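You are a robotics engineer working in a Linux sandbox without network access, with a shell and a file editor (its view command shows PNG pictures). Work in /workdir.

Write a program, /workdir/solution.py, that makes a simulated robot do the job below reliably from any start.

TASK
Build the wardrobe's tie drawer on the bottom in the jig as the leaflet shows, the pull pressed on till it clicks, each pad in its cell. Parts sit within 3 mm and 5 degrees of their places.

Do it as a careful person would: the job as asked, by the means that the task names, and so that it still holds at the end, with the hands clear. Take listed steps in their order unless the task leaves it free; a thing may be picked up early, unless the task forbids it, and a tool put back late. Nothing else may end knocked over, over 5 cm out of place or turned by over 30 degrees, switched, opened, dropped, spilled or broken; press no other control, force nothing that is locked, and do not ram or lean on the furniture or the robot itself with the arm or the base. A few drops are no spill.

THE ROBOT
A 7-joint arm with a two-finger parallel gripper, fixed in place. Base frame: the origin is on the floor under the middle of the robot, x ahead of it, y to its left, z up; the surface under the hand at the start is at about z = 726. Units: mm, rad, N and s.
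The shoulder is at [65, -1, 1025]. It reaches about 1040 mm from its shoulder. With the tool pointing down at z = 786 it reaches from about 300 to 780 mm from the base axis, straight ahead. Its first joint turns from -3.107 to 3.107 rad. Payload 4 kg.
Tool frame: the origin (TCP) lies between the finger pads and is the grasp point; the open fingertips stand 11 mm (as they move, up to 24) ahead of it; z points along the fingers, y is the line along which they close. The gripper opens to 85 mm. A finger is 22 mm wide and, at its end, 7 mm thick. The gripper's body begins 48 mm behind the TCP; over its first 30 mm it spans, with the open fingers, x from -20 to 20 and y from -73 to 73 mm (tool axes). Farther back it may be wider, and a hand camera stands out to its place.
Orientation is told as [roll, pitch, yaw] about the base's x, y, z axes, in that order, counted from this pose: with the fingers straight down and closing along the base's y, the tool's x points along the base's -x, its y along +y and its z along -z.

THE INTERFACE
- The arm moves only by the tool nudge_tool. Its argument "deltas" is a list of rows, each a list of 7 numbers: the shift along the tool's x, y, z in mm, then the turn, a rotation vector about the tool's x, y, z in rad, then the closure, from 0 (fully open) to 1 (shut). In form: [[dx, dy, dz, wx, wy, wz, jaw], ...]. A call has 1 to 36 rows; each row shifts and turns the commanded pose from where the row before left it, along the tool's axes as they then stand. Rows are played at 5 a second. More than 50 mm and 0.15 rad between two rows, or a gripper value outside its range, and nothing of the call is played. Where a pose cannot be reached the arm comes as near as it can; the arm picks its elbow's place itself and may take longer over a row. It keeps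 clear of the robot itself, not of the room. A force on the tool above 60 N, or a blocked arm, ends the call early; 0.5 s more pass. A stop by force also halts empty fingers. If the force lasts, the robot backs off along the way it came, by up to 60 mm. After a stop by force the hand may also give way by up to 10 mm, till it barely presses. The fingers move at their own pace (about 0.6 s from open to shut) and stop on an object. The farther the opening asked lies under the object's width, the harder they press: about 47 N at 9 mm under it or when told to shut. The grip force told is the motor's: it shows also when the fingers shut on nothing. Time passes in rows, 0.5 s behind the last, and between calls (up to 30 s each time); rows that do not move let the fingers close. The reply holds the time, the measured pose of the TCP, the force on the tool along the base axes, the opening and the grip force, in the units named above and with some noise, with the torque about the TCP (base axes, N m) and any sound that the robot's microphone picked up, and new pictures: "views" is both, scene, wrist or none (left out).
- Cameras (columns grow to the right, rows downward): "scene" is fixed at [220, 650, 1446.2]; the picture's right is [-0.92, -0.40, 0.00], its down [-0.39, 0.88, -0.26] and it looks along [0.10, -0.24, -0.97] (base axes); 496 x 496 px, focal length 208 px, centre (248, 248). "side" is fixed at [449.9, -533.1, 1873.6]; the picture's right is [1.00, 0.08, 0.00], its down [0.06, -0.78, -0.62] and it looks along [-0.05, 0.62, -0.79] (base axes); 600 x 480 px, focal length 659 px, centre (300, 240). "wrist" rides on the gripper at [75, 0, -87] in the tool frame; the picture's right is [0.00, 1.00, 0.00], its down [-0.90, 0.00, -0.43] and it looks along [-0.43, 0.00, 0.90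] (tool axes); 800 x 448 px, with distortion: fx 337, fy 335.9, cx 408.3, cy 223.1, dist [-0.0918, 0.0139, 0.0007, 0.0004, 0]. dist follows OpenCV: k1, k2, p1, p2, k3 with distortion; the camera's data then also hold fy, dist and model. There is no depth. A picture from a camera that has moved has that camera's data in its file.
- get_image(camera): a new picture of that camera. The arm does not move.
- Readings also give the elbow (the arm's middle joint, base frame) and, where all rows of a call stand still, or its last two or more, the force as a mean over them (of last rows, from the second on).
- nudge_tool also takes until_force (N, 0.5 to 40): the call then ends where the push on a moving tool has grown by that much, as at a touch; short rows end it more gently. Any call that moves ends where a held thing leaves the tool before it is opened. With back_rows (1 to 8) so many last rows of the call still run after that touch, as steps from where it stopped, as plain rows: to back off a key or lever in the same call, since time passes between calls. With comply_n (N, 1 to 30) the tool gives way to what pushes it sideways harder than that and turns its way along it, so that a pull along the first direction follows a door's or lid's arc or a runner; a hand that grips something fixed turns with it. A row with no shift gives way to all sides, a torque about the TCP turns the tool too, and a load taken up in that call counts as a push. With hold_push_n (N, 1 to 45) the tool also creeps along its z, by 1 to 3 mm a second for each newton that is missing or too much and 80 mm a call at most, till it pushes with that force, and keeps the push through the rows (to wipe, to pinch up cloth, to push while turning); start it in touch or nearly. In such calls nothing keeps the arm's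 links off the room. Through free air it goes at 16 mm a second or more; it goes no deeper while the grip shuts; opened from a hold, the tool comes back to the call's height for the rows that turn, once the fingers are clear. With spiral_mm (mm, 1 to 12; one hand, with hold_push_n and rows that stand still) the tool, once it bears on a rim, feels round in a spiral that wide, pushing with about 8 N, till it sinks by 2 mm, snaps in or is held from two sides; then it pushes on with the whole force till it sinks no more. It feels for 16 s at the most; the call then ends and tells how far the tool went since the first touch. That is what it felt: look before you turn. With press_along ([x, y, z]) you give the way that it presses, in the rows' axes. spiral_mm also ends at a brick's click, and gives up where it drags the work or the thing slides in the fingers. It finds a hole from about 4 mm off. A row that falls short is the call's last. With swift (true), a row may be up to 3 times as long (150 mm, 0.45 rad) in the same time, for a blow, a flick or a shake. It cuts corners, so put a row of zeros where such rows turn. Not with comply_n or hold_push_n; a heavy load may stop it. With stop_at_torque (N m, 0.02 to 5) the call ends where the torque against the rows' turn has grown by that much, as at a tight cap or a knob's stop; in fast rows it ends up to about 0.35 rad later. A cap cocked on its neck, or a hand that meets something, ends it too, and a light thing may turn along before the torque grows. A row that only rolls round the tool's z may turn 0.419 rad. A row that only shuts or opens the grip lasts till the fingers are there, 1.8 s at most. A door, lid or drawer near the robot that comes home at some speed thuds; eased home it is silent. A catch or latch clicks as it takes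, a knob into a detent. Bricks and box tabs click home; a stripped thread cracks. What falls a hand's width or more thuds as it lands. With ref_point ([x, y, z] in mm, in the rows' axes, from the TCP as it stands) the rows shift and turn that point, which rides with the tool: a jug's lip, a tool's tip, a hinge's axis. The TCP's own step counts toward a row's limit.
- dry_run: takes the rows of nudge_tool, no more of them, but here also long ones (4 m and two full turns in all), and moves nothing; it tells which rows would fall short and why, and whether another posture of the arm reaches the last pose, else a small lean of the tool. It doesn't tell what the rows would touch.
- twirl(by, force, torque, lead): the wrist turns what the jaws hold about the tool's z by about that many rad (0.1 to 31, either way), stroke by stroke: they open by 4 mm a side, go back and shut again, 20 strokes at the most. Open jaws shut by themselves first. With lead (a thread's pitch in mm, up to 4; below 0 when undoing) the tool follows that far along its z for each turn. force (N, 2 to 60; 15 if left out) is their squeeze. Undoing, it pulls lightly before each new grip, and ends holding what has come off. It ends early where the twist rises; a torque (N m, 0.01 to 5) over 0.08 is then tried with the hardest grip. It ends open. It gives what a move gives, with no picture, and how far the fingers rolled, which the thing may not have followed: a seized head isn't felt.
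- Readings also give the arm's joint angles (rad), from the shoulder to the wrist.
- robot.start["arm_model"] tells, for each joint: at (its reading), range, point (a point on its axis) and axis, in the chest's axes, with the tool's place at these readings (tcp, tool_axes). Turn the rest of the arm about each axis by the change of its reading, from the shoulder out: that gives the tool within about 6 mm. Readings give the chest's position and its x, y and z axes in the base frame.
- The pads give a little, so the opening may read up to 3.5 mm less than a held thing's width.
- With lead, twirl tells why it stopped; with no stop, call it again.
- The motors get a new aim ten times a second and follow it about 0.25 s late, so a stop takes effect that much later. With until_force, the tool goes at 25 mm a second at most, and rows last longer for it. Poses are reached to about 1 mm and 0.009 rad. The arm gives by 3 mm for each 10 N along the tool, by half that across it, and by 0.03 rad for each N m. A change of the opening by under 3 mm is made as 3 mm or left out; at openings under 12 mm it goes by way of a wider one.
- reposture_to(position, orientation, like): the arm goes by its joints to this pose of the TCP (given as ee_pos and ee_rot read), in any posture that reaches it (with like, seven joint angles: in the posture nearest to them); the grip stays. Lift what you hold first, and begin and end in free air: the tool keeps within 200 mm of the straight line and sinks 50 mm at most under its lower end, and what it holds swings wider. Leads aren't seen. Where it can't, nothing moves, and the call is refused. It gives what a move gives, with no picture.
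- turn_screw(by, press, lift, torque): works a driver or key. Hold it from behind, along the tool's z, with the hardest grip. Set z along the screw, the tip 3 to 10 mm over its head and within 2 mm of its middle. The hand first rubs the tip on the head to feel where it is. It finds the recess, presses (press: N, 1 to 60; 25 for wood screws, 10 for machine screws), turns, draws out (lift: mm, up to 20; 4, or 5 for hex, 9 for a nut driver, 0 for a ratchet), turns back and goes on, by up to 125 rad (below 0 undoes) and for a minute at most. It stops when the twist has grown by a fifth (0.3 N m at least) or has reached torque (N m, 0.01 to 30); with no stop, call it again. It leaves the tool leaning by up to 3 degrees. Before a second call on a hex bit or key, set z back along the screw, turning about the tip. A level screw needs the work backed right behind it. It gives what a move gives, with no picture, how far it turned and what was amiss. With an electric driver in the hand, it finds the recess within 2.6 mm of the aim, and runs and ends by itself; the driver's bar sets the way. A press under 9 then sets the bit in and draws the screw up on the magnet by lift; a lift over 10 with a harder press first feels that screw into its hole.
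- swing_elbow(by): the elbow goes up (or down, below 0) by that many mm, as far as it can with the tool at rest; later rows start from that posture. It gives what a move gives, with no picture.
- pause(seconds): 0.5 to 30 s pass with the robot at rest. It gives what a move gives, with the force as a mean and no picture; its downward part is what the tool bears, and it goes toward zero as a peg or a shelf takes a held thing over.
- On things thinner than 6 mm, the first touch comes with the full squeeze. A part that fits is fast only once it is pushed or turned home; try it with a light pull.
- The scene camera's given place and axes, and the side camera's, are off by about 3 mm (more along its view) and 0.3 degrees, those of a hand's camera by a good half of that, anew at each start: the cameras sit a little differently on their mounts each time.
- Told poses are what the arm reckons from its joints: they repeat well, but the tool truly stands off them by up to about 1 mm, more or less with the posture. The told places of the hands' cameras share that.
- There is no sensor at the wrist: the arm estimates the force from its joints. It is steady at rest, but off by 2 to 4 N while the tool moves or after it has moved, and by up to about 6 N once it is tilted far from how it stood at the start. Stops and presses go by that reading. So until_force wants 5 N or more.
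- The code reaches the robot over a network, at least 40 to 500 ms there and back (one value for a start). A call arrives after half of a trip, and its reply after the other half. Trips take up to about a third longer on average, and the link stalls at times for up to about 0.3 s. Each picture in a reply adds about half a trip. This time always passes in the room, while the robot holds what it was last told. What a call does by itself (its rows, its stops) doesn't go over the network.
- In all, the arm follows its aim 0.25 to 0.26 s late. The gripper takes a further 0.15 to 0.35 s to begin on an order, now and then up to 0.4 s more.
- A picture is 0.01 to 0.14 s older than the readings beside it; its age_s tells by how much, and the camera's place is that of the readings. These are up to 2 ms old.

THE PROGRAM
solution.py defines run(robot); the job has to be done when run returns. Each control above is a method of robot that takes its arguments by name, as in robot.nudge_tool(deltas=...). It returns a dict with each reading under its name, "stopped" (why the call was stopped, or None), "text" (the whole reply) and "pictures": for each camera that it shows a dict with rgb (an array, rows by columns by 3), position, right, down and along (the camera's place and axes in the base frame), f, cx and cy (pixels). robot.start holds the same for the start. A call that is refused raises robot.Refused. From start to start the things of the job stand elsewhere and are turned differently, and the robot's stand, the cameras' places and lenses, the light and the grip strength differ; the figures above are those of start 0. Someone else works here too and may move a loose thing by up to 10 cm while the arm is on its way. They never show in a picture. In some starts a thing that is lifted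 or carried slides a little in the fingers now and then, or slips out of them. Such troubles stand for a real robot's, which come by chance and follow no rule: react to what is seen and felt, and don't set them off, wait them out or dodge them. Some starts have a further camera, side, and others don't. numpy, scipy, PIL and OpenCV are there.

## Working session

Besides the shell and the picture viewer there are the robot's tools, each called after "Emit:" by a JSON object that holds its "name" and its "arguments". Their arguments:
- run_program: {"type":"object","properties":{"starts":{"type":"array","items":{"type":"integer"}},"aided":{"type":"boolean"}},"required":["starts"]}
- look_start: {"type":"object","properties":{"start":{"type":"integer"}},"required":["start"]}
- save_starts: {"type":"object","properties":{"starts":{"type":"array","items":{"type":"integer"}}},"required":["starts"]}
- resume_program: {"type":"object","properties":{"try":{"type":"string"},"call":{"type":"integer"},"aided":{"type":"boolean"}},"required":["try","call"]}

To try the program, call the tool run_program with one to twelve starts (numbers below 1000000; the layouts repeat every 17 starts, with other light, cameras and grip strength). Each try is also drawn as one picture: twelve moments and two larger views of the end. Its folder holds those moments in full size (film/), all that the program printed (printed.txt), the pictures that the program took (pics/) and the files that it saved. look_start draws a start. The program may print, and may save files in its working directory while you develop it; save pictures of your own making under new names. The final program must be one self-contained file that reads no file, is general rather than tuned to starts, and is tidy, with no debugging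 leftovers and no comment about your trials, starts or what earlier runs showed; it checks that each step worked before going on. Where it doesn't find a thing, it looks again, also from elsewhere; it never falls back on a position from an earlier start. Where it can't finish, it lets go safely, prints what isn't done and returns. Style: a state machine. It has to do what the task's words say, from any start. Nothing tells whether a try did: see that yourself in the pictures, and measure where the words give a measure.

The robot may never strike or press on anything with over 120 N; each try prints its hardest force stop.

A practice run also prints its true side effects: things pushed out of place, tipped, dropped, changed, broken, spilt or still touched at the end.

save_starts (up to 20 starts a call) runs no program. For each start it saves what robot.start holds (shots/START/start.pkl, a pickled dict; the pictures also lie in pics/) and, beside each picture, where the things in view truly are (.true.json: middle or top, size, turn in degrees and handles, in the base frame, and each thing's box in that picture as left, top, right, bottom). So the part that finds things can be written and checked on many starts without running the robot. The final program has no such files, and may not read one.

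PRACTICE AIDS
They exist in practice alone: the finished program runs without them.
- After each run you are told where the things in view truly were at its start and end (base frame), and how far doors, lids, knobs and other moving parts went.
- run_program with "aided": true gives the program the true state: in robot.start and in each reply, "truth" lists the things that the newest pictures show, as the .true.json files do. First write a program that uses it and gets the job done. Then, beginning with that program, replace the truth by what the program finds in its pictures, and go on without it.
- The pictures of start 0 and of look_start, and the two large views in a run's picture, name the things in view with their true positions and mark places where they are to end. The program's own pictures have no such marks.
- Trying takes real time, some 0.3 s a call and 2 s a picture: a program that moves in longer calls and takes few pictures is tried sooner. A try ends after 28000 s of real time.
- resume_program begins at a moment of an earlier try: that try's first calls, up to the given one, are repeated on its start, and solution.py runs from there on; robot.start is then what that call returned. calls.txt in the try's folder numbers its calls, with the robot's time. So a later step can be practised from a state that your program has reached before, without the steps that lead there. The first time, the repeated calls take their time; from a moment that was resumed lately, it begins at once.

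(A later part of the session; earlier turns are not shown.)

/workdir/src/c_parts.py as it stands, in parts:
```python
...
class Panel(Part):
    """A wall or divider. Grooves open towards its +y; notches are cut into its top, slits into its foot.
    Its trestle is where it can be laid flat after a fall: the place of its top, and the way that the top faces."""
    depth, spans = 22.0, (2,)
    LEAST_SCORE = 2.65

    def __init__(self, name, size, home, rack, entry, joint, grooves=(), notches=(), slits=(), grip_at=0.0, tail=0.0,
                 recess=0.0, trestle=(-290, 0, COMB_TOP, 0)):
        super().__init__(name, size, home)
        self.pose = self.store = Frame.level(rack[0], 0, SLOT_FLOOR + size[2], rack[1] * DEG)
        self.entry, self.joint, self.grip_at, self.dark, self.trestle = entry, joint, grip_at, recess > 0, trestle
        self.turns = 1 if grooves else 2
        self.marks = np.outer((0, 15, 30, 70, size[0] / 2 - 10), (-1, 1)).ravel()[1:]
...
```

```bash
cd /workdir && cat src/c_jig.py src/d_arm.py
```

```text
# ---------------------------------------------------------------- the jig and the bench

BOTTOM_HEIGHT = 741.0
BENCH = -21.0
FELT = (113.5, 89.5)
BOTTOM = (138.0, 102.0)


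def felt_outline(eye):
    return edges(rectangle(*FELT, corner=4), COOL, 6)


def find_jig(view):
    """The drawer bottom is a felt rectangle in a wooden border; its front faces the robot."""
    step, half = 6.0, 600
    centre = Frame([*view.camera.p[:2], BOTTOM_HEIGHT])
    image, seen = view.plan(centre, half, step)
    best, jig = 0.0, None
    for yaw in np.arange(0, 180, 3) * DEG:
        x, y = patch(180, step, yaw)
        template = np.where((x < BOTTOM[0]) & (y < BOTTOM[1]), 1.0, np.nan)
        template[(x < FELT[0]) & (y < FELT[1])] = 0
        score = correlate(warmth(image), seen, template)
        row, column = np.unravel_index(np.argmax(score), score.shape)
        if score[row, column] > best:
            best = score[row, column]
            jig = centre @ Frame.level(column * step - half, row * step - half, 0, yaw)
    if best < 0.7:
        return None
    if jig.inverse([0, 0, 0])[1] > 0:
        jig = jig.moved([0, 0, 0, 0, 0, np.pi])
    jig, shares = fit_frame([view], felt_outline, jig, [5, 5, 5, 0, 0, 3], (8, 4, 2))
    return jig if shares.min() > 0.6 else None


def calibrate(views, eye):
    """Finds the jig's place and the camera's seat on the hand together, from the felt's edges."""
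    def placement(view, x):
        return (view.tool @ eye.moved(x[:6])).inverse.moved(x[6:12])

    spread = [2, 2, 3, 0.003, 0.003, 0.003, 4, 4, 4, 0.0005, 0.0005, 0.02]
    x, shares = fit_outline(views, felt_outline, placement, spread, (12, 6, 3, 2))
    return Frame.level(*x[6:9], x[11]), eye.moved(x[:6]), shares.min()


def fingertip(gap):
    """How far the fingertips stand ahead of the TCP."""
    return np.interp(gap, (0, 12, 34, 48, 60, 85), (23.7, 24.5, 23.3, 21.5, 19, 11))


def hand_points(gap):
    """Points on the outside of the fingers, the hand and its camera, in the tool's axes."""
    half, tip = gap / 2, fingertip(gap)
    profile = [(11, half, tip), (11, half + 8, tip), (11, half + 12, tip - 20), (11, half + 14, tip - 37),
               (20, min(half + 31, 73), tip - 51), (20, 73, -60), (45, 45, -130), (45, 45, -290)]
    rings = np.vstack([np.linspace(a, b, count, endpoint=False)
                       for a, b, count in zip(profile, profile[1:], (2, 3, 2, 2, 3, 6, 6))])
    points = rings[:, None] * [(x, y, 1) for x in (-1, -0.5, 0, 0.5, 1) for y in (-1, 1)]
    return np.vstack([*points, [(x, y, z) for x, z in ((56, -94), (95, -77), (105, -99)) for y in (-22, 0, 22)]])


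@dataclass
class Block:
    """Something that fills the room under a rectangle."""
    top: Frame
    half: tuple

    def covers(self, points, margin):
        return np.all(np.abs(self.top.inverse(points)[..., :2]) < np.add(self.half, margin), -1)


RACK_FLOOR, SLOT_FLOOR, COMB_TOP = -16.0, -6.0, 2.0
JIG = [Block(Frame((0, 0, -10)), (159, 123)), Block(Frame((0, 0, 0)), (151, 115))]
RACKS = [Block(Frame((-280, 0, RACK_FLOOR)), (91, 80)), Block(Frame((255, 0, RACK_FLOOR)), (77, 80))]
COMBS = [Block(Frame((rack.top.p[0], y, COMB_TOP)), (rack.half[0], 5)) for rack in RACKS for y in (-75, 75)]
BENCH_EDGE = -200.0


def ground(points):
    """The height on which a loose part would stand there; nan in the jig and off the bench."""
    height = np.where(RACKS[0].covers(points, 0) | RACKS[1].covers(points, 0), RACK_FLOOR, BENCH)
    return np.where(JIG[0].covers(points, 0) | (points[..., 1] < BENCH_EDGE), np.nan, height)


def leaflet_height(y):
    """Leaflets lean back on their stands along the far side of the bench."""
    return BENCH + np.clip((y - 218) * 2.0, 0, 270)


class Room:
    """Tells how high things stand: the known blocks, and what a picture shows around a thing."""
    STEP, HALF = 3.0, 210.0

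    def __init__(self, blocks, view=None, thing=None):
        self.blocks, self.clutter = [*JIG, *RACKS, *COMBS, *blocks], None
        self.tops, self.halves = np.array([b.top.p for b in self.blocks]), np.array([b.half for b in self.blocks])
        self.turns = np.exp([-1j * block.top.yaw for block in self.blocks])
        if view is None:
            return
        self.centre = np.array([*thing.top.p[:2], BENCH])
        image, seen = view.plan(Frame(self.centre), self.HALF, self.STEP)
        points = grid(Frame(self.centre), self.HALF, self.STEP)
        image = cv2.blur(image, (2, 2))
        tone, light = warmth(image), image.sum(-1)
        bench = seen & (np.abs(tone - np.percentile(tone[seen], 25)) < 0.032)
        level = light / np.median(light[bench])
        bench &= (level > 0.45) & (level < 1.35) & (np.abs(2 * image[..., 1] / (image[..., ::2].sum(-1) + 1) - 1) < 0.12)
        own = thing.covers(points, 8)
        free = cv2.morphologyEx((bench | own).astype(np.uint8), cv2.MORPH_CLOSE, np.ones((2, 2)))
        patches = cv2.connectedComponents(free)[1]
        free = patches == patches[len(patches) // 2, len(patches) // 2]
        known = np.any([block.covers(points, 10) for block in self.blocks], 0)
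        leaflets = leaflet_height(points[..., 1])
        shaded = np.maximum.accumulate(~free & (leaflets > BENCH + 25), 0) & ~own
        height = np.maximum(np.where(shaded, leaflets, BENCH), np.where(seen & ~free & ~known, BENCH + 35, BENCH))
        self.clutter = cv2.dilate(height.astype(np.float32), np.ones((3, 3)))

    def heights(self, points, margin):
        height = leaflet_height(points[:, 1])
        if self.clutter is not None:
            cells = np.round((points[:, :2] - self.centre[:2] + self.HALF) / self.STEP).astype(int)
            inside = np.all((cells >= 0) & (cells < len(self.clutter)), 1)
            height[inside] = self.clutter[cells[inside, 1], cells[inside, 0]]
        local = ((points @ [1, 1j, 0])[:, None] - self.tops @ [1, 1j, 0]) * self.turns
        covered = (np.abs(local.real) < self.halves[:, 0] + margin) & (np.abs(local.imag) < self.halves[:, 1] + margin)
        return np.maximum(height, np.where(covered, self.tops[:, 2], BENCH).max(1))

    def hides(self, points, eye):
        rays = points[:, None] + np.arange(4, 90, 4)[:, None] * unit(eye - points)[:, None]
        return np.any(self.heights(rays.reshape(-1, 3), 0).reshape(rays.shape[:2]) > rays[..., 2] + 1, 1)

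    def overlap(self, tool, gap, margin):
        """How far each point of the hand lies under the top of what stands there."""
        points = tool(hand_points(gap))
        return self.heights(points, margin) - points[:, 2]


class Sketch:
    """The straight edges that several views show round a place, for finding a fallen box of some size."""
    HALF, STEP, LEVEL, BINS = 240.0, 0.8, 20.0, 12

    def __init__(self, views, around, room, size):
        self.centre, self.room, self.size, self.length = np.array([*around[:2], self.LEVEL]), room, size, size[0]
        self.views, self.eyes, self.strokes, self.nearness = views, [view.camera.p for view in views], [], []
        for view in views:
            image, seen = view.plan(Frame(self.centre), self.HALF, self.STEP)
            layers = 16 * np.sqrt(image.mean(-1)), 80 + 500 * warmth(cv2.blur(image, (3, 3)))
            found = [cv2.createLineSegmentDetector().detect(np.uint8(np.clip(layer, 0, 255)))[0] for layer in layers]
            ends = np.vstack([np.reshape(ends, (-1, 2, 2)) for ends in found if ends is not None])
            bins, nearness = self.bin(ends[:, 1] - ends[:, 0]), []
            for k in range(self.BINS):
                strokes = np.int32(ends[(bins - k + 1) % self.BINS < 3].round())
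                blank = cv2.polylines(np.ones(seen.shape, np.uint8), strokes, False, 0)
                nearness.append(np.where(seen, np.clip(1.3 - cv2.distanceTransform(blank, cv2.DIST_L2, 3) / 3, 0, 1), 0.4))
            self.nearness.append(np.float32(nearness))
            ends = ends[np.linalg.norm(ends[:, 1] - ends[:, 0], axis=1) > 30 / self.STEP]
            self.strokes.append(self.centre + np.pad(ends * self.STEP - self.HALF, ((0, 0), (0, 0), (0, 1))))
        self.lines = self.triangulate()

    def bin(self, directions):
        return np.round(np.arctan2(directions[..., 1], directions[..., 0]) * self.BINS / np.pi).astype(int) % self.BINS

    def support(self, points, directions):
        """How well the views agree on an edge through each point that is not one of a known thing."""
        total = 0.0
        for eye, nearness in zip(self.eyes, self.nearness):
            sight = (points - eye) / (points[..., 2:] - eye[2])
            cells = np.round((eye + sight * (self.LEVEL - eye[2]) - self.centre + self.HALF) / self.STEP)
            cells = np.clip(cells, 0, nearness.shape[1] - 1).astype(int)
            total += nearness[self.bin(directions - sight * directions[..., 2:]), cells[..., 1], cells[..., 0]]
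        free = points[..., 2] > self.room.heights(points.reshape(-1, 3), 2.5).reshape(points.shape[:-1]) + 2.5
        return (total / len(self.eyes)) ** 2 * free

    def triangulate(self):
        """The best supported long edges in space, as (middle, direction)."""
        ends = []
        for (eye, strokes), (other, crossing) in permutations(zip(self.eyes, self.strokes), 2):
            normals, rays = unit(np.cross(*np.moveaxis(crossing - other, 1, 0))), strokes - eye
            shares = (normals @ (other - eye))[:, None, None] / (np.einsum("nc,sec->nse", normals, rays) + 1e-9)
            met = eye + shares[..., None] * rays
            ends.append(met[np.all((met[..., 2] > BENCH) & (met[..., 2] < 110), -1)])
        ends = np.vstack(ends)
        middles, directions = ends.mean(1), unit(ends[:, 1] - ends[:, 0])
        points = middles[:, None] + np.linspace(-1, 1, 15)[:, None] * min(70, 0.4 * self.length) * directions[:, None]
        score = self.support(points, directions[:, None]).mean(1) * (np.abs(directions[:, 2]) < 0.65)
        lines = []
        while score.max(initial=0) > 0.25 and len(lines) < 50:
            k = np.argmax(score)
            lines.append((middles[k], directions[k]))
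            score[np.linalg.norm(np.cross(ends - middles[k], directions[k]), axis=-1).max(1) < 2.5] = 0
        return lines

    def rectangles(self, width, rolls):
        """The best placements of such a face, x along it and z facing up, with their support."""
        marks, count, found = np.arange(-self.length, self.length, 3.0)[:, None], round(self.length / 3), []
        for (middle, along), roll, side in product(self.lines, np.radians(rolls), (-1, 1)):
            across = rotation(along * roll) @ unit(np.cross(UP, along))
            axis = middle + side * width / 2 * across + marks * along
            flanks = np.min([np.convolve(self.support(axis + s * width * across, along), np.ones(count) / count, "valid")
                             for s in (-0.5, 0.5)], 0)
            ends = maximum_filter1d(np.mean([self.support(axis + s * width * across, across) for s in (-0.3, 0, 0.3)], 0), 2)
            score = flanks + (ends[:len(flanks)] + ends[-len(flanks):]) / 4 + 0.1 * (roll == 0)
            k = np.argmax(score)
            R = np.array([along, across, np.cross(along, across)]).T
            found.append((score[k], Frame(axis[k] + along * self.length / 2, R)))
        return sorted(found, key=lambda item: -item[0])[:30]

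    def plausibility(self, top):
        """Counts for a box that its long edges show, and against it that it would lie in other things."""
        points = top(np.array(list(product(np.linspace(-0.42, 0.42, 19), (-0.5, 0, 0.5), (0, -1)))) * self.size)
        sunk = np.clip(self.room.heights(points, 0) - points[:, 2] - 3, 0, 20)
        support = self.support(points, top.R[:, 0]).mean()
        return 0.7 * support + 1.5 * min(support, 0.36) - sunk.mean() / 6

    def guesses(self):
        """Rough placements of the box's top, with their scores; either of its long faces may be up."""
        askew, found = np.arange(10, 59, 8), []
        for k in (1, 2):
            rolls, leans = ((0, *askew, *-askew), [0]) if self.size[k] > 20 else ((-25, 0, 25), range(-32, 33, 16))
            for (score, face), lean in product(self.rectangles(self.size[k], rolls), leans):
                box = face.moved([0, 0, 0, lean * DEG, 0, 0]).moved([0, 0, -self.size[3 - k] / 2, (k - 1) * np.pi / 2, 0, 0])
                top = box @ Frame(UP * self.size[2] / 2)
                found.append((score + self.plausibility(top), top))
        return sorted(found, key=lambda item: -item[0])[:70]

    def refine(self, guess):
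        """Lays the box's outline on the pictures, where nothing hides it; returns a score and its top."""
        marks = [np.linspace(-0.45, 0.45, int(np.clip(side / 4, 4, 20))) * side for side in self.size]

        def outline(eye):
            rows = silhouette(self.size, 0.3, eye, marks, ANY)
            return rows[~self.room.hides(guess(rows[:, :3]), guess(eye))]

        top, shares = fit_frame(self.views, outline, guess, (4, 3, 3, 10, 2, 2), (6, 3, 2))
        return shares @ (0.7, 2) + self.plausibility(top), top


# ---------------------------------------------------------------- the arm

STIFFNESS = 2.5     # N for each mm that the tool is held back along its z
EASY_RADIUS = 510.0


class Trouble(Exception):
    """A step did not work out; the message says how."""


class Linkage:
    """The arm's kinematics, to tell what it reaches and to choose a plain elbow-up posture."""

    def __init__(self, start):
        model = start["arm_model"]
        self.chest = Frame(start["chest position"], np.array(start["chest axes"]).T)
        self.rest, self.limits = np.array(model["at"]), np.array(model["range"])
        self.points, self.axes = np.array(model["point"]), np.array(model["axis"], float)
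        self.axes /= np.linalg.norm(self.axes, axis=1, keepdims=True)
        self.tool = Frame(model["tcp"], np.array(model["tool_axes"]).T)

    def forward(self, joints):
        link, points, axes = self.chest, [], []
        for point, axis, R in zip(self.points, self.axes,
                                  rotation(self.axes * (joints - self.rest)[:, None])):
            points.append(link(point))
            axes.append(link.R @ axis)
            link = link @ Frame(point - R @ point, R)
        tool = link @ self.tool
        return tool, np.hstack([np.cross(axes, tool.p - points) / 300, axes]).T

    def posture(self, goal):
        """Joint angles that put the tool at goal (base frame) with some margin, or None."""
        bearing = np.arctan2(goal.p[1], goal.p[0] - self.points[0, 0])
        joints = np.array([bearing, 0.6, 0, 1.5, 0, 1.0, wrap(yaw_and_lean(goal.R)[0] - bearing - np.pi)])
        free = [0, 1, 3, 4, 5, 6]
        for _ in range(25):
            tool, slope = self.forward(joints)
            miss = np.r_[(goal.p - tool.p) / 300, Rotation.from_matrix(goal.R @ tool.R.T).as_rotvec()]
            if np.abs(miss).max() < 1e-3:
                clear = np.all(np.abs(joints - self.limits.mean(1)) < np.ptp(self.limits, axis=1) / 2 - 0.08)
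                return joints if clear and joints[3] > 0.33 and joints[5] > 0.2 else None
            slope = slope[:, free]
            joints[free] += np.clip(np.linalg.solve(slope.T @ slope + 1e-4 * np.eye(6), slope.T @ miss), -0.4, 0.4)
        return None


class Arm:
    """Moves the hand to poses in the work frame, and takes pictures."""

    def __init__(self, robot):
        self.robot, self.reply = robot, robot.start
        self.linkage = Linkage(robot.start)
        self.work = Frame()
        self.aim, self.gap = self.tool, self.opening
        self.clicked = False
        picture = robot.start["pictures"]["wrist"]
        u, _, vt = np.linalg.svd(np.array([picture[axis] for axis in ("right", "down", "along")]).T)
        self.eye = Frame(CAMERA_IN_TOOL, self.tool.R.T @ u @ vt)

    @property
    def tool(self):
        R = Rotation.from_euler("xyz", self.reply["ee_rot"]).as_matrix() @ FINGERS_DOWN
        return self.work.inverse @ Frame(self.reply["ee_pos"], R)

    @property
    def opening(self):
        return self.reply["opening"]

    @property
    def give(self):
        """How far the tool is held up from its aim (mm), and tipped about its closing line (degrees)."""
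        return np.array([self.tool.p[2] - self.aim.p[2], (self.aim.inverse @ self.tool).R[2, 0] / DEG])

    @property
    def wound(self):
        """Whether the upper arm has twisted so far that the first joint may run into its end."""
        return abs(self.reply["joint angles"][2]) > 1.3

    def caught(self, free):
        """Whether the arm gives more than it did in free air; this tells of a touch finer than its force."""
        NOTE('GIVE', (self.give - free).round(2))
        return bool(np.any(np.abs(self.give - free) > (1.5, 0.28)))

    def work_in(self, frame):
        """From now on poses are told in frame."""
        self.aim = frame.inverse @ self.aim
        self.work = self.work @ frame

    def reaches(self, *goals):
        return all(self.linkage.posture(self.work @ goal) is not None for goal in goals)

    def easy_yaw(self, p):
        """The yaw that leaves the last joint in the middle of its range at p."""
        towards = self.work.inverse(self.linkage.points[0]) - p
        return np.arctan2(towards[1], towards[0])

    def strain(self, tool):
        """How awkward a pose is for the wrist."""
        yaw, lean = yaw_and_lean(tool.R)
        return wrap(yaw - self.easy_yaw(tool.p)) ** 2 + 20 * np.linalg.norm(lean) + 100 * abs(tool.R[2, 1])

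    def path(self, start, goal, stride):
        """Poses from start to goal that turn the way round that the last joint allows."""
        (yaw0, lean0), (yaw1, lean1) = yaw_and_lean(start.R), yaw_and_lean(goal.R)
        easy0, easy1 = self.easy_yaw(start.p), self.easy_yaw(goal.p)
        turn = wrap(yaw1 - easy1) + wrap(easy1 - easy0) - wrap(yaw0 - easy0)
        if abs(wrap(turn)) < 0.3:
            turn = wrap(turn)
        count = int(0.999 + max(np.linalg.norm(goal.p - start.p) / stride,
                                (abs(turn) + np.linalg.norm(lean1 - lean0)) / 0.14))
        return [tool_frame(start.p + t * (goal.p - start.p), yaw0 + t * turn, lean0 + t * (lean1 - lean0))
                for t in np.linspace(0, 1, count + 1)]

    def detour(self, start, goal):
        """A waypoint amid the arm's range, if the straight way leads out of that range."""
        poses = self.path(start, goal, 45)
        if self.reaches(*poses[1:-1]):
            return []
        middle = poses[len(poses) // 2]
        radius = np.linalg.norm((self.work(middle.p) - self.linkage.points[0])[:2])
        return [Frame(middle.p + heading(self.easy_yaw(middle.p)) * (radius - EASY_RADIUS), middle.R)]

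    def move(self, *goals, gap=None, stride=45, halt=2, rest=0, picture=False, **options):
        """Goes through the goals, halting briefly at each; tells whether nothing stopped it."""
        self.gap = self.gap if gap is None else gap
        still, rows = [[0] * 6], []
        for goal in goals:
            poses = self.path(self.aim, goal, stride)
            steps = [before.inverse @ after for before, after in zip(poses, poses[1:])]
            leg = [[*step.p, *Rotation.from_matrix(step.R).as_rotvec()] for step in steps]
            rows += (still * halt if rows and leg else []) + leg
            self.aim = goal
        jaw = float(np.clip(1 - self.gap / 85, 0, 1))
        rows = [[*map(float, row), jaw] for row in rows + still * rest or still]
        while rows:
            call, rows = rows[:36], rows[36:]
            views = "wrist" if picture and not rows else "none"
            self.reply = self.robot.nudge_tool(deltas=call, views=views, **options)
            LOG('move', self, options)
            self.clicked |= any(sound in str(self.reply.get("heard")) for sound in ("snap", "click"))
            if self.reply["stopped"]:
                self.aim = self.tool
                return False
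        return True

    def go(self, *goals, **options):
        """A move through free air, which has to arrive."""
        for _ in range(3):
            if not self.move(*goals, **options):
                raise Trouble(f"the hand was stopped on its way ({self.reply['stopped']})")
            off = self.aim.inverse @ self.tool
            if np.linalg.norm(off.p) < 3 and Rotation.from_matrix(off.R).magnitude() < DEG:
                return
            goals, self.aim = [self.aim], self.tool
            if np.linalg.norm(self.reply["wrist_force"]) > 12:
                raise Trouble("the hand met something on its way")
        raise Trouble("the hand did not reach its place")

    def look(self, *goals, **options):
        self.go(*goals, rest=1, picture=True, **options)
        return self.view()

    def view(self):
        """The picture that came with the last move."""
        LOG('view', self, None)
        return View(self.reply["pictures"]["wrist"], self.tool, self.eye, self.opening)

    def settle(self, goal, point):
        """Brings a point that rides with the tool over its place at goal. The arm passes over
        very small steps, so it backs off and comes in again until its readings are close."""
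        for attempt in range(2, 12):
            miss = (self.tool(point) - goal(point)) * [1, 1, 0]
            turn = wrap(self.tool.yaw - goal.yaw)
            shifts, turns = np.linalg.norm(miss) > 0.25 + attempt / 50, abs(turn) > (0.07 + attempt / 150) * DEG
            if not (shifts or turns):
                return
            aim = Frame(self.aim.p - shifts * miss / attempt, spin(-turn * turns / attempt) @ self.aim.R)
            self.move(Frame(aim.p + shifts * np.array([2.5, 2.5, 0]), spin(turns * 1.6 * DEG) @ aim.R), aim)

    def wiggle(self, radius, sink):
        """Goes once round a small level circle and back to its middle, that much lower."""
        middle = raised(self.aim, -sink)
        circle = [Frame(middle.p + radius * heading(middle.yaw + angle), middle.R) for angle in np.arange(10) * np.pi / 4]
        self.move(*circle, middle, halt=0, rest=1)

    def lower(self, z, force, stride=8):
        """Goes straight down to z or to a touch; tells whether it got there."""
        goal = at_height(self.aim, z)
        if self.move(goal, stride=stride, until_force=force):
            return True
        self.aim = at_height(goal, self.tool.p[2])
        return False

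    def press(self, force):
        """Pushes straight down with about that force and eases off; returns how far the tool sank."""
        start = self.tool.p[2]
        self.move(at_height(self.aim, start - force / STIFFNESS), stride=4, rest=2)
        sunk = start - self.tool.p[2]
        self.move(at_height(self.aim, start - sunk), stride=8)
        return sunk

    def grip(self, gap):
        self.move(gap=gap, rest=1)

    def reposture(self, goal):
        target = self.work @ goal
        turn = Rotation.from_matrix(target.R @ FINGERS_DOWN).as_euler("xyz")
        self.reply = self.robot.reposture_to(position=target.p.tolist(), orientation=turn.tolist(),
                                             like=self.linkage.posture(target).tolist())
        self.aim = goal


def viewpoint(eye, yaw, tilt=0.0):
    """The tool pose with the camera at eye; at a tilt of 25 degrees it looks straight down."""
    R = tool_frame(eye, yaw, heading(yaw + np.pi / 2) * tilt).R
    return Frame(np.array(eye, float) - R @ CAMERA_IN_TOOL, R)
```

```bash
cd /workdir && ls runs | tail -30; cat tmp/show.sh; cat tmp/f7.py; cat dv.py; cat src/z_dev.py
```

```text
029_start130
029_start131
029_start135
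029_start136
030_start139
030_start145
030_start147
030_start148
030_start152
030_start153
031_start160
031_start161
031_start162
031_start163
031_start164
031_start165
031_start166
031_start167
031_start168
031_start169
031_start170
031_start171
032_start172
032_start174
032_start175
032_start176
032_start177
032_start178
032_start180
032_start184
#!/bin/bash
# show.sh RUN PATTERN N : the notes from PATTERN on, without the looking round
awk "/$2/{f=1} f" runs/$1/notes.txt | sed 's/off \[[^]]*\]//; s/M \[[^]]*\]//; s/J \[[^]]*\]//; s/  */ /g; s/stopped in row/stop/' | cut -c1-140 | awk '/## find_fallen/{s=1} /^FALLEN/{s=0} /## search/{s=1; print} /^TROUBLE|## approach/{s=0} !s' | grep -v "^HOME.*\[0. 0.\]" | head -$3
exec(open('tmp/f4.py').read().split("if __name__=='__main__':\n  ims")[0])
ims=[]
for a in sys.argv[1:]:
    d,k=a.split(':'); vs,part,spot,others=case('runs/'+d,int(k)); VERB[0]=1; print(a,end=''); P=part.locate(vs,spot,others); VERB[0]=0
    ims.append(np.hstack([wire(v,part,P and P[0],sc=.7) for v in vs]))
cv2.imwrite('tmp/o.png',np.vstack(ims))
import pickle,sys,glob
for f in 'a_base b_vision c_jig c_parts d_arm'.split(): exec(open(f'src/{f}.py').read())
np.set_printoptions(suppress=True,linewidth=170)
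def fmt(f): return '(%.2f %.2f %.2f | %.2f %.2f %.2f)' % (*f.p, *(Rotation.from_matrix(f.R).as_rotvec() / DEG))
VERB=[0]
def NOTE(*a):
    if VERB[0]: print('     ',*a)
import json
class Views:
    def __init__(s,run):
        s.dir=glob.glob(f'runs/{run}*' if '_' not in run else f'runs/{run}')[0]; s.meta=pickle.load(open(s.dir+'/views.pkl','rb'))
        s.files={}
        for f in sorted(glob.glob(s.dir+'/pics/*_wrist.json')):
            j=json.load(open(f)); s.files[tuple(j['position']),tuple(j['down']),j.get('age_s')]=f[:-4]+'png'
    def __len__(s): return len(s.meta)
    def __getitem__(s,i):
        d=s.meta[i]; p=dict(d['pic']); p['rgb']=cv2.imread(s.files[tuple(p['position']),tuple(p['down']),p.get('age_s')])[:,:,::-1]
        v=View(p,Frame(*d['tool']),Frame(*d['eye']),d['opening']); v.truth=d['truth']; v.work=Frame(*d['work']); v.clock=d['clock']; return v
views=Views
def old9(s):
    J,c,log=pickle.load(open(f'runs/009_start{s}/log.pkl','rb')); jig=Frame([*c[:2],741],J)
    T={t:Frame(r['ee_pos'],Rotation.from_euler('xyz',r['ee_rot']).as_matrix()@FINGERS_DOWN) for t,r,p in log}
    p=log[0][2]; u,_,vt=np.linalg.svd(np.array([p[k] for k in ('right','down','along')]).T); eye=Frame(CAMERA_IN_TOOL,T[log[0][0]].R.T@u@vt)
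    mk=lambda: {t:View(p,jig.inverse@T[t],eye,r['opening']) for t,r,p in log}
    V=mk(); j,eye,_=calibrate([V[k] for k in ('c0','c1','c2','c3')],eye); jig=jig@j
    truth={(x['name'],tuple(x['centre'])):(x['name'],jig.inverse(x['centre']),x['yaw']-jig.yaw/DEG) for t,r,p in log for x in r['truth']}
    return mk(),jig,eye,list(truth.values())
def draw(v,pts=(),crop=None,sc=1,label=''):
    im=v.rgb[:,:,::-1].astype(np.uint8).copy(); x0,y0,x1,y1=crop or (0,0,800,448)
    im=cv2.resize(im[y0:y1,x0:x1],None,fx=sc,fy=sc,interpolation=cv2.INTER_CUBIC if sc>=1 else cv2.INTER_AREA)
    for P,col in zip(pts,[(0,255,0),(0,0,255),(255,0,0),(255,0,255),(0,255,255),(255,255,0)]*3):
        for u in v.pixels(v.camera.inverse(P)): cv2.circle(im,tuple(int(round(t)) for t in (u-[x0,y0]+.5)*sc-.5),1 if sc>1 else 0,col,-1)
    cv2.putText(im,str(label),(4,14),0,.5,(0,255,255),1)
    return im
def sheet(L,n,out='tmp/m.png'):
    H=max(i.shape[0] for i in L);W=max(i.shape[1] for i in L)
    L=[cv2.copyMakeBorder(i,0,H-i.shape[0],0,W-i.shape[1],0) for i in L]; L+=[np.zeros_like(L[0])]*((-len(L))%n)
    cv2.imwrite(out,np.vstack([np.hstack(L[i:i+n]) for i in range(0,len(L),n)]))
if __name__=='__main__':
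    V=views(sys.argv[1]); sheet([draw(V[int(k)],sc=float(sys.argv[3]),label=k) for k in sys.argv[4:]],int(sys.argv[2]))


import pickle, os, traceback
VIEWS, NOTES = [], []
RNG = np.random.default_rng(int.from_bytes(os.urandom(4), 'little'))
DEV = dict(dict(rough=0, drop={}, stop=(), resume=None, padoff=0, until=None, after=False, late=False), **DEV)
ROUGH = RNG.random() < DEV['rough']
FIRST = {}
def PECK(job):
    p = np.array(PECKS[job.pecks % len(PECKS)], float)
    if ROUGH and job.part.name not in FIRST:
        FIRST[job.part.name] = 1
        k = RNG.integers(3); a = RNG.uniform(.7, 2.0) * RNG.choice([-1, 1])
        p = np.array([[a, 0, 0], [0, a, a], [0, a, 0] if RNG.random() < .5 else [0, 0, a]][k])
    NOTE('PECK', job.pecks, p.round(2))
    return p
def fmt(f):
    return '(%.2f %.2f %.2f | %.2f %.2f %.2f)' % (*f.p, *(Rotation.from_matrix(f.R).as_rotvec() / DEG))
def LOG(what, arm, extra):
    r = arm.reply
    if what == 'view':
        VIEWS.append(dict(pic={k: v for k, v in r['pictures']['wrist'].items() if k != 'rgb'}, opening=r['opening'], work=(arm.work.p, arm.work.R), eye=(arm.eye.p, arm.eye.R), tool=(arm.tool.p, arm.tool.R), clock=r['clock'], truth=r.get('truth'),
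                          others=JOB[0].todo and [(p.name, p.pose.p, p.pose.R) for p in JOB[0].others()], start=START))
        NOTE('  view', len(VIEWS) - 1)
    else:
        t = arm.tool; y, l = yaw_and_lean(t.R)
        NOTE('  t=%.1f' % r['clock'], t.p.round(1), 'yaw %.1f' % (y / DEG), (l / DEG).round(1), 'off', (t.p - arm.aim.p).round(1), 'F', (arm.work.R.T @ r['wrist_force']).round(0), 'M', (arm.work.R.T @ r['torque']).round(2), 'op', r['opening'], r['grasp_force'], 'J', np.round(r['joint angles'][:3], 1), extra or '', (r['stopped'] or '')[:60],
             *[k + ':' + str(r[k]) for k in r if k not in ('clock', 'ee_pos', 'ee_rot', 'wrist_force', 'torque', 'opening', 'grasp_force', 'joint angles', 'elbow', 'chest position', 'chest axes', 'stopped', 'text', 'pictures', 'truth', 'mean force', "joints allow a turn about the tool's z of")])
def NOTE(*a):
    NOTES.append(' '.join(map(str, a)))
class Stop(Exception): pass
class Proxy:
    """Practice only: lets go of the part in mid-carry, to see what the recovery makes of it."""
    def __init__(s, robot):
        s.robot, s.start, s.Refused, s.reposture_to, s.done, s.calls = robot, robot.start, robot.Refused, robot.reposture_to, set(), 0
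        s.one = RNG.choice(DEV['drop']['one']) if 'one' in DEV['drop'] else None
    def nudge_tool(s, deltas, **k):
        job = JOB[0]; state = [n for n in NOTES[-40:] if n.startswith('##')][-1:] 
        s.calls += 1
        if s.calls > 4000: raise Stop('calls')
        if job.todo and job.held is not None and state and state[0].split()[1] in ('check_grip', 'lay_pad') and job.part.name not in s.done:
            s.done.add(job.part.name)
            if s.one == len(job.built) or RNG.random() < DEV['drop'].get(type(job.part).__name__, 0):
                n = int(RNG.integers(1, max(2, len(deltas) - 2))); jaw = 1 - (job.width + 8) / 85
                if DEV['late'] and isinstance(job.part, Pad): n = max(1, len(deltas) - int(RNG.integers(4, 8)))
                NOTE('FORCED', job.part.name, n, len(deltas))
                deltas = [d if i < n else [*d[:6], jaw] for i, d in enumerate(deltas)][:n + 3]
                s.robot.nudge_tool(deltas=deltas, views='none')
                r = dict(s.robot.nudge_tool(deltas=[[0] * 6 + [1.0]] * 2, views='none')); r['stopped'] = 'forced: the held thing left the tool'
                return r
        return s.robot.nudge_tool(deltas=deltas, **k)
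JOB, START = [], {}
_find_fallen, _landing, _next_part = Job.find_fallen, Job.landing, Job.next_part
def find_fallen(self):
    nxt = _find_fallen(self)
    if type(self.part).__name__ in DEV['stop'] and nxt != self.approach: raise Stop('fallen')
    return nxt
def landing(self, held):
    c, home, fall = _landing(self, held)
    if home and DEV['padoff'] and isinstance(self.part, Pad):
        home = Frame(home.p + [0, FIRST.setdefault('off' + self.part.name, RNG.choice([-1, 1]) * DEV['padoff']), 0], home.R)
    return c, home, fall
def next_part(self):
    if DEV['until'] and len(self.built) >= DEV['until']: raise Stop('until')
    if DEV['after'] and any(n.startswith('FORCED') for n in NOTES): raise Stop('after')
    return _next_part(self)
Job.find_fallen, Job.landing, Job.next_part = find_fallen, landing, next_part
def run(robot):
    np.set_printoptions(suppress=True, linewidth=200)
    NOTE('ROUGH', ROUGH)
    try:
        proxy = Proxy(robot); R = DEV['resume']
        if R:
            NOTE(list(robot.start))
            proxy.start = {**R['start'], **robot.start, 'pictures': {'wrist': dict(right=[1, 0, 0], down=[0, 1, 0], along=[0, 0, 1])}}
        START.update({k: proxy.start[k] for k in ('arm_model', 'chest position', 'chest axes')})
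        job = Job(proxy); JOB.append(job)
        if R:
            job.arm.work_in(Frame(*R['work'])); job.arm.eye = Frame(*R['eye'])
            job.built, job.todo = job.todo[:R['n']], job.todo[R['n']:]
            for p in job.built: p.pose = p.home
            job.find_jig = job.next_part
            if R.get('fallen'):
                job.next_part(); job.suspects = [np.array([*R['fallen'], 0])]; job.find_jig = job.find_fallen; job.arm.gap = 85
                job.part.bearing = job.part.pose.R[:, 0] if job.part.pose else job.part.bearing
        job.run()
    except Stop as e:
        NOTE('STOP', e); print('stop', e)
    except Exception:
        NOTE(traceback.format_exc()); print(traceback.format_exc()[-600:])
    finally:
        pickle.dump(VIEWS, open('views.pkl', 'wb'))
        open('notes.txt', 'w').write('\n'.join(NOTES) + '\n')
```

```bash
cd /workdir && cat tmp/f4.py; grep -n "FALLEN\|candidate\|FORCED\|DROP" runs/032_start177/notes.txt | head -20; time python tmp/f7.py 032_start177:0
```

```text
exec(open('dv.py').read().split("if __name__")[0])
import time,re
def case(d,which=-1):
    V=Views(d[5:]); N=open(d+'/notes.txt').read().split('\n'); i=[k for k,l in enumerate(N) if l.startswith('FALLEN')][which]
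    n=[int(l.split()[1]) for l in N[:i] if l.startswith('  view')][-4:]; name=' '.join([l for l in N[:i] if l.startswith('##')][-1].split()[2:])
    spot=np.array([float(x) for x in N[i][8:-1].split()]); K={p.name:p for p in kit()}; others=[]
    for nm,p,R in V.meta[n[0]]['others']: K[nm].pose=Frame(p,R); others.append(K[nm])
    dr=[l for l in N[:i] if l.startswith('DROP')]
    if dr: K[name].bearing=rotation(np.array(dr[-1].split('|')[1].strip(' )').split(),float)*DEG)[:,0]
    return [V[k] for k in n],K[name],spot,others
def wire(v,part,pose,col=(0,255,0),sc=.6):
    im=np.ascontiguousarray(v.rgb[...,::-1]); C=np.array(list(product((-.5,.5),(-.5,.5),(0,-1))))*part.size
    P=v.pixels(v.camera.inverse(pose(C))) if pose else []
    for i in range(len(P)):
        for j in range(i):
            if (np.abs(C[i]-C[j])>0).sum()==1: cv2.line(im,tuple(np.int32(P[i])),tuple(np.int32(P[j])),(0,0,255) if C[i,2]==C[j,2]==0 else col,1,cv2.LINE_AA)
    return cv2.resize(im[:,130:670],None,fx=sc,fy=sc,interpolation=cv2.INTER_AREA)
if __name__=='__main__':
  ims=[]
  for d in sorted(glob.glob('runs/020*')):
    vs,part,spot,others=case(d); t=time.time(); VERB[0]=1
    print(d[-2:],part.name,end=''); P=part.locate(vs,spot,others); VERB[0]=0
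    ims.append(wire(vs[0],part,P and P[0],sc=.7))
    if P:
        part.pose=P[0]; room=Room([o.block for o in others]); W=[]
        for k in part.takes():
            c=max(room.overlap(p,k.gap,1).max() for p in (k.tool,k.tool.moved([0,0,-60,0,0,0]))); W.append((3*max(0,c)-k.merit,c,k))
        s,c,k=min(W,key=lambda w:w[0]); print('        %.1fs'%(time.time()-t),round(s,1),round(c,1),k.width,round(k.gap),(yaw_and_lean(k.tool.R)[1]/DEG).round(),k.held.p.round())
  cv2.imwrite('tmp/o.png',np.vstack([np.hstack(ims[i:i+4]) for i in (0,4,8)]))
166:FORCED front 13 17
171:DROP (25.24 -71.38 144.10 | 0.11 0.06 0.08)
183:FALLEN [ 25. -71.   0.]
187:candidate 0.43 (-302.71 51.26 54.00 | 0.00 0.00 0.00)
192:candidate 0.45 (92.14 304.28 39.00 | 0.00 0.00 28.50)
195:candidate 0.52 (-156.14 312.30 39.00 | 0.00 0.00 175.50)
196:candidate 0.51 (-237.44 499.43 39.00 | 0.00 0.00 117.00)
197:candidate 0.5 (193.91 287.70 39.00 | 0.00 0.00 168.00)
198:candidate 0.5 (143.02 153.45 39.00 | 0.00 0.00 178.50)
199:candidate 0.49 (-238.38 324.67 39.00 | 0.00 0.00 160.50)
200:candidate 0.48 (-238.41 522.19 39.00 | 0.00 0.00 111.00)
201:candidate 0.47 (61.74 307.98 39.00 | 0.00 0.00 174.00)
202:candidate 0.45 (153.76 271.97 39.00 | 0.00 0.00 1.50)
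203:candidate 0.45 (-223.18 471.07 39.00 | 0.00 0.00 123.00)
204:candidate 0.44 (-218.53 316.29 39.00 | 0.00 0.00 159.00)
207:candidate 0.47 (15.56 134.02 39.00 | 0.00 0.00 0.00)
208:candidate 0.42 (-80.23 297.53 39.00 | 0.00 0.00 166.50)
209:candidate 0.4 (-140.42 353.99 39.00 | 0.00 0.00 163.50)
210:candidate 0.4 (444.76 295.00 39.00 | 0.00 0.00 39.00)
213:candidate 0.49 (-6.37 124.79 39.00 | 0.00 0.00 0.00)
032_start177:0
real	0m8.064s
user	0m11.416s
sys	0m0.514s
```

View /workdir/tmp/o.png

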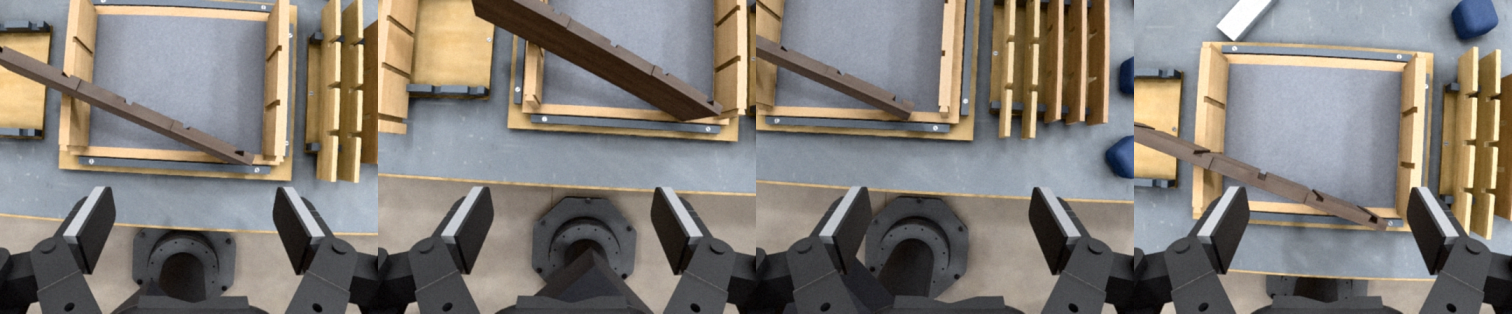

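```bash
cd /workdir && sed -i 's/(met\[..., 2\] < 110)/(met[..., 2] < 150)/' src/c_jig.py && sed -i 's/LEAST_SCORE = 2.65/LEAST_SCORE = 1.5/' src/c_parts.py && time python tmp/f7.py 032_start177:0; sed -i 's/LEAST_SCORE = 1.5$/LEAST_SCORE = 2.65/' src/c_parts.py; grep -n LEAST src/c_parts.py; cat tmp/h7.py tmp/h8.py
```

```text
032_start177:0      candidate 2.17 (39.26 -79.58 70.70 | 6.59 11.44 -20.06)
116:        return strongest(found, self.LEAST_SCORE, np.inf)
148:    LEAST_SCORE = 2.65
269:    CHANNEL, LEAST_SCORE = 8.8, 1.4
exec(open('tmp/h2.py').read().split("if __name__=='__main__':\n    C=")[0])
_s=strongest; BEST=[0]
def strongest(found,least,apart):
    BEST[0]=max([f[0] for f in found],default=0); return _s(found,least,apart)
if __name__=='__main__':
  for d,k in pickle.load(open('tmp/cases.pkl','rb'))[int(sys.argv[1])::2]:
    vs,part,spot,others=case(d,k); T=truth(vs,part,others); t=time.time(); P=part.locate(vs,spot,others)
    print(d[5:].replace('_start',' '),k,part.name[:7].ljust(7),'%.2f'%BEST[0],err(part,P[0] if P else None,T).replace('along','').replace('side','').replace('up',''),'%.0fs'%(time.time()-t),flush=True)
exec(open('tmp/h7.py').read().split("if __name__=='__main__':\n  for")[0])
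def jview(run,k,M):
    j=json.load(open(f'runs/{run}/pics/{k:03d}_wrist.json')); j['rgb']=cv2.imread(f'runs/{run}/pics/{k:03d}_wrist.png')[...,::-1]
    u,_,vt=np.linalg.svd(np.array([j[a] for a in('right','down','along')]).T); cam=Frame(j['position'],u@vt)
    j0=json.load(open(f'runs/{run}/pics/000_wrist.json')); u,_,vt=np.linalg.svd(np.array([j0[a] for a in('right','down','along')]).T); eye0=Frame(CAMERA_IN_TOOL,FINGERS_DOWN.T@u@vt)
    return View(j,Frame(*M['work']).inverse@cam@eye0.inverse,Frame(*M['eye']),85)
M=pickle.load(open('runs/026_start121/views.pkl','rb'))[-1]; K=kit()
for p in K[:2]: p.pose=p.home
others=K[:2]+K[3:9]; part=K[2]; part.bearing=part.pose.R[:,0]; ims=[]
for ks,spot in (((100,101,102,104),(-355,0,0)),((110,112,113,114),(-340,0,0)),((148,149,150,152),(0,0,0)),((178,179,181,182),(-60,0,0))):
    vs=[jview('025_start121',k,M) for k in ks]; P=part.locate(vs,np.array(spot,float),others); print(ks,'%.2f'%BEST[0],P and fmt(P[0]),P and round(P[0].tilt/DEG))
    if len(ims)<2: ims.append(np.hstack([wire(v,part,P and P[0],sc=.7) for v in vs]))
cv2.imwrite('tmp/o.png',np.vstack(ims))
vs=[jview('025_start121',k,M) for k in (148,149,150,152)]
for i in (1,3,4,6): K[i].locate(vs,np.zeros(3),[o for o in others if o is not K[i] or i==1]); print('negative',K[i].name,'%.2f'%BEST[0])
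for d in sorted(glob.glob('runs/02*')):
    try: N=open(d+'/notes.txt').read().split('\n')
    except: continue
    F=[' '.join([x for x in N[:i] if x.startswith('##')][-1].split()[2:]) for i,l in enumerate(N) if l.startswith('FALLEN')]
    for k,n in [(k,n) for k,n in enumerate(F) if n=='pull'][:3]:
        vs,part,spot,others=case(d,k); P=part.locate(vs,spot,others); T=[t for v in vs for t in v.truth or [] if 'pull' in t['name']]
        print(d[5:],k,'%.2f'%BEST[0],P and T and ((P[0](part.middle)-vs[0].work.inverse(T[0]['centre'])).round(1),round(P[0].tilt/DEG),T[0]['tilt']), T and vs[0].work.inverse(T[0]['centre']).round())
real	0m9.257s
user	0m13.109s
sys	0m0.636s
```

View /workdir/tmp/o.png

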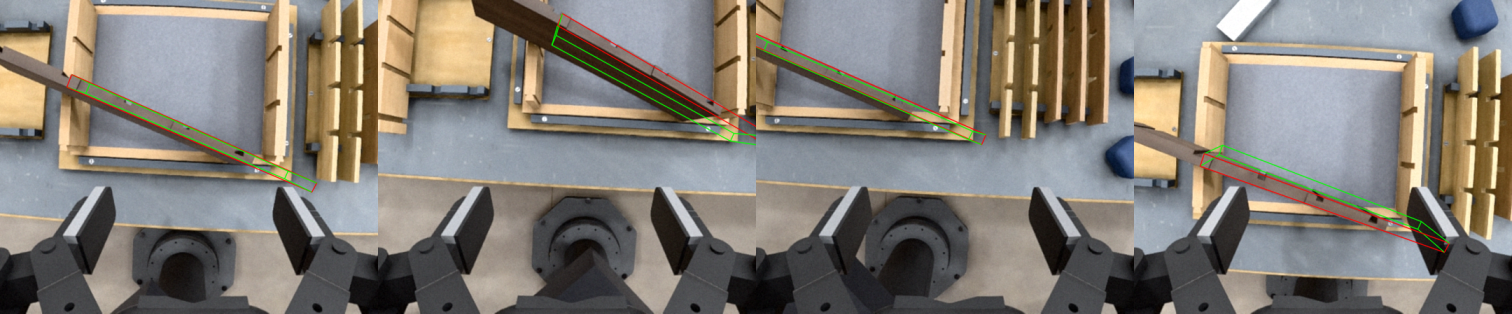

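```bash
cd /workdir && sed -i 's/HALF, STEP, LEVEL, BINS = 240.0/HALF, STEP, LEVEL, BINS = 340.0/' src/c_jig.py && sed -i 's/LEAST_SCORE = 2.65/LEAST_SCORE = 1.5/' src/c_parts.py && time python tmp/f7.py 032_start177:0; sed -i 's/LEAST_SCORE = 1.5$/LEAST_SCORE = 2.65/' src/c_parts.py; grep -n LEAST src/c_parts.py
```

```text
032_start177:0      candidate 3.04 (-38.40 -51.74 90.03 | -2.24 13.81 -19.05)
116:        return strongest(found, self.LEAST_SCORE, np.inf)
148:    LEAST_SCORE = 2.65
269:    CHANNEL, LEAST_SCORE = 8.8, 1.4
real	0m15.961s
user	0m20.218s
sys	0m1.865s
```

View /workdir/tmp/o.png

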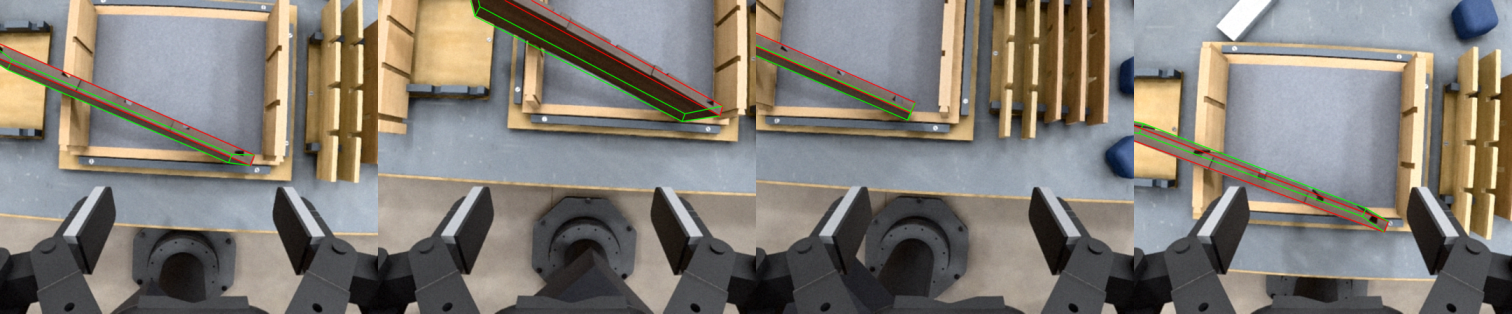

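```bash
cd /workdir && (OMP_NUM_THREADS=1 python tmp/h7.py 0 > tmp/r0.txt 2>&1 & OMP_NUM_THREADS=1 python tmp/h7.py 1 > tmp/r1.txt 2>&1; wait); cat tmp/r0.txt tmp/r1.txt
```

```text
017 55 0 left sh 3.29   -0.3   -0.2   -1.9 tilt    0/  0 15s
020 57 0 far lon 3.54    0.4   -0.3    1.0 tilt   13/ 13 15s
020 59 0 front   3.37    0.3    0.3    0.6 tilt    0/  0 11s
020 61 0 back    4.19   -0.7   -0.9   -0.4 tilt   89/ 90 11s
020 63 0 far lon 4.37   -0.0   -0.0    1.9 tilt   85/ 86 14s
020 65 0 left si 4.16    0.5    0.6    0.3 tilt   90/ 90 13s
020 67 0 left sh 3.45   -0.2   -2.3    0.6 tilt   43/ 50 15s
021 69 1 near lo 4.25   -0.3   -0.7    1.7 tilt   90/ 90 15s
021 70 0 back    2.91    0.3    0.3    0.2 tilt   13/ 13 19s
021 71 1 right s 4.04   -0.7    7.8   -0.2 tilt   89/ 90 17s
021 73 0 far lon 4.37   -0.2    0.5    0.6 tilt   93/ 93 14s
021 74 0 back    3.58   -0.7    1.2    0.4 tilt    0/  0 17s
021 75 1 left sh 4.08   -0.2   -0.2   -1.9 tilt   91/ 90 11s
021 76 1 left si 3.30    0.1   -7.7    1.3 tilt   93/ 90 14s
021 78 0 back    3.17   -0.7   -0.4   -2.0 tilt   95/ 96 15s
021 79 0 far lon 4.45    0.0    0.2    0.2 tilt   88/ 90 13s
022 80 0 near lo 4.30   -0.2    0.4    1.2 tilt   84/ 85 16s
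022 87 1 right s 4.04    0.1    6.9   -0.3 tilt   91/ 90 12s
022 88 1 right s 3.41    0.1   -1.2    1.2 tilt   92/ 90 14s
022 89 0 right s 4.22   -0.9   -0.1    1.7 tilt   92/ 90 17s
023 90 0 front   3.04    0.6   -0.2   -1.0 tilt   58/ 58 13s
023 90 2 front   3.41    0.3   -0.3   -0.7 tilt    0/180 15s
024 109 0 left si 2.92   -0.4    0.7   -0.3 tilt    6/  6 14s
027 123 1 left si 4.10   -0.1    0.3    2.0 tilt   88/ 90 13s
027 123 6 left si 3.95   -0.2    6.4    3.4 tilt   87/ 90 11s
028 121 1 front   3.08   -0.5   -0.4   -0.4 tilt   90/ 90 15s
020 56 0 right s 4.32    0.5    0.2   -1.0 tilt   89/ 90 16s
020 58 0 back    3.50    0.5    0.5   -0.6 tilt    0/  0 11s
020 60 0 left sh 4.41    0.2    0.0    0.7 tilt   90/ 90 12s
020 62 0 near lo 4.44   -0.3    0.3    1.3 tilt   89/ 90 11s
020 64 0 right s 4.14   -0.2    0.3    0.3 tilt   91/ 90 15s
020 66 0 near lo 4.35    1.0   -0.9   -1.0 tilt   83/ 84 15s
021 69 0 back    4.46    1.0    1.3    1.3 tilt   90/ 90 16s
021 69 2 near lo 4.41   -0.9   -1.1    3.0 tilt   91/ 90 17s
021 71 0 right s 4.23   -1.3    0.6    0.3 tilt   89/ 90 15s
021 72 0 back    3.18   -0.2    0.5    0.7 tilt   13/ 12 12s
021 73 1 far lon 4.42    0.1   -0.9   -0.4 tilt   90/ 90 12s
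021 75 0 left si 3.00   -0.3    0.4   -0.1 tilt    0/  0 16s
021 76 0 left si 3.67    0.4   -0.3    0.2 tilt   90/ 90 18s
021 77 0 back    3.51   -0.8    0.4    0.7 tilt   72/ 73 13s
021 78 1 back    3.22   -0.6    0.1   -1.3 tilt   90/ 90 10s
021 79 3 far lon 4.46    0.1    0.6   -0.1 tilt   88/ 90 16s
022 87 0 right s 3.97   -0.7   -0.1   -0.7 tilt   90/ 90 18s
022 88 0 right s 3.31   -0.7   -0.5    1.1 tilt   89/ 90 16s
022 88 2 right s 3.69   -1.1    0.2    0.2 tilt   90/ 90 11s
022 89 1 right s 4.29    0.6    7.0   -0.9 tilt   91/ 90 14s
023 90 1 front   2.52 none 15s
023 90 3 front   2.02 none 14s
027 123 0 left si 3.85    0.1    2.0    4.7 tilt   50/ 44 15s
027 123 2 left si 3.93   -0.1    6.1    2.7 tilt   90/ 90 14s
028 121 0 front   3.11   -0.4   -0.4   -0.6 tilt   90/ 90 17s
028 121 3 front   3.12   -0.1   -0.4   -0.3 tilt   89/ 90 16s
```

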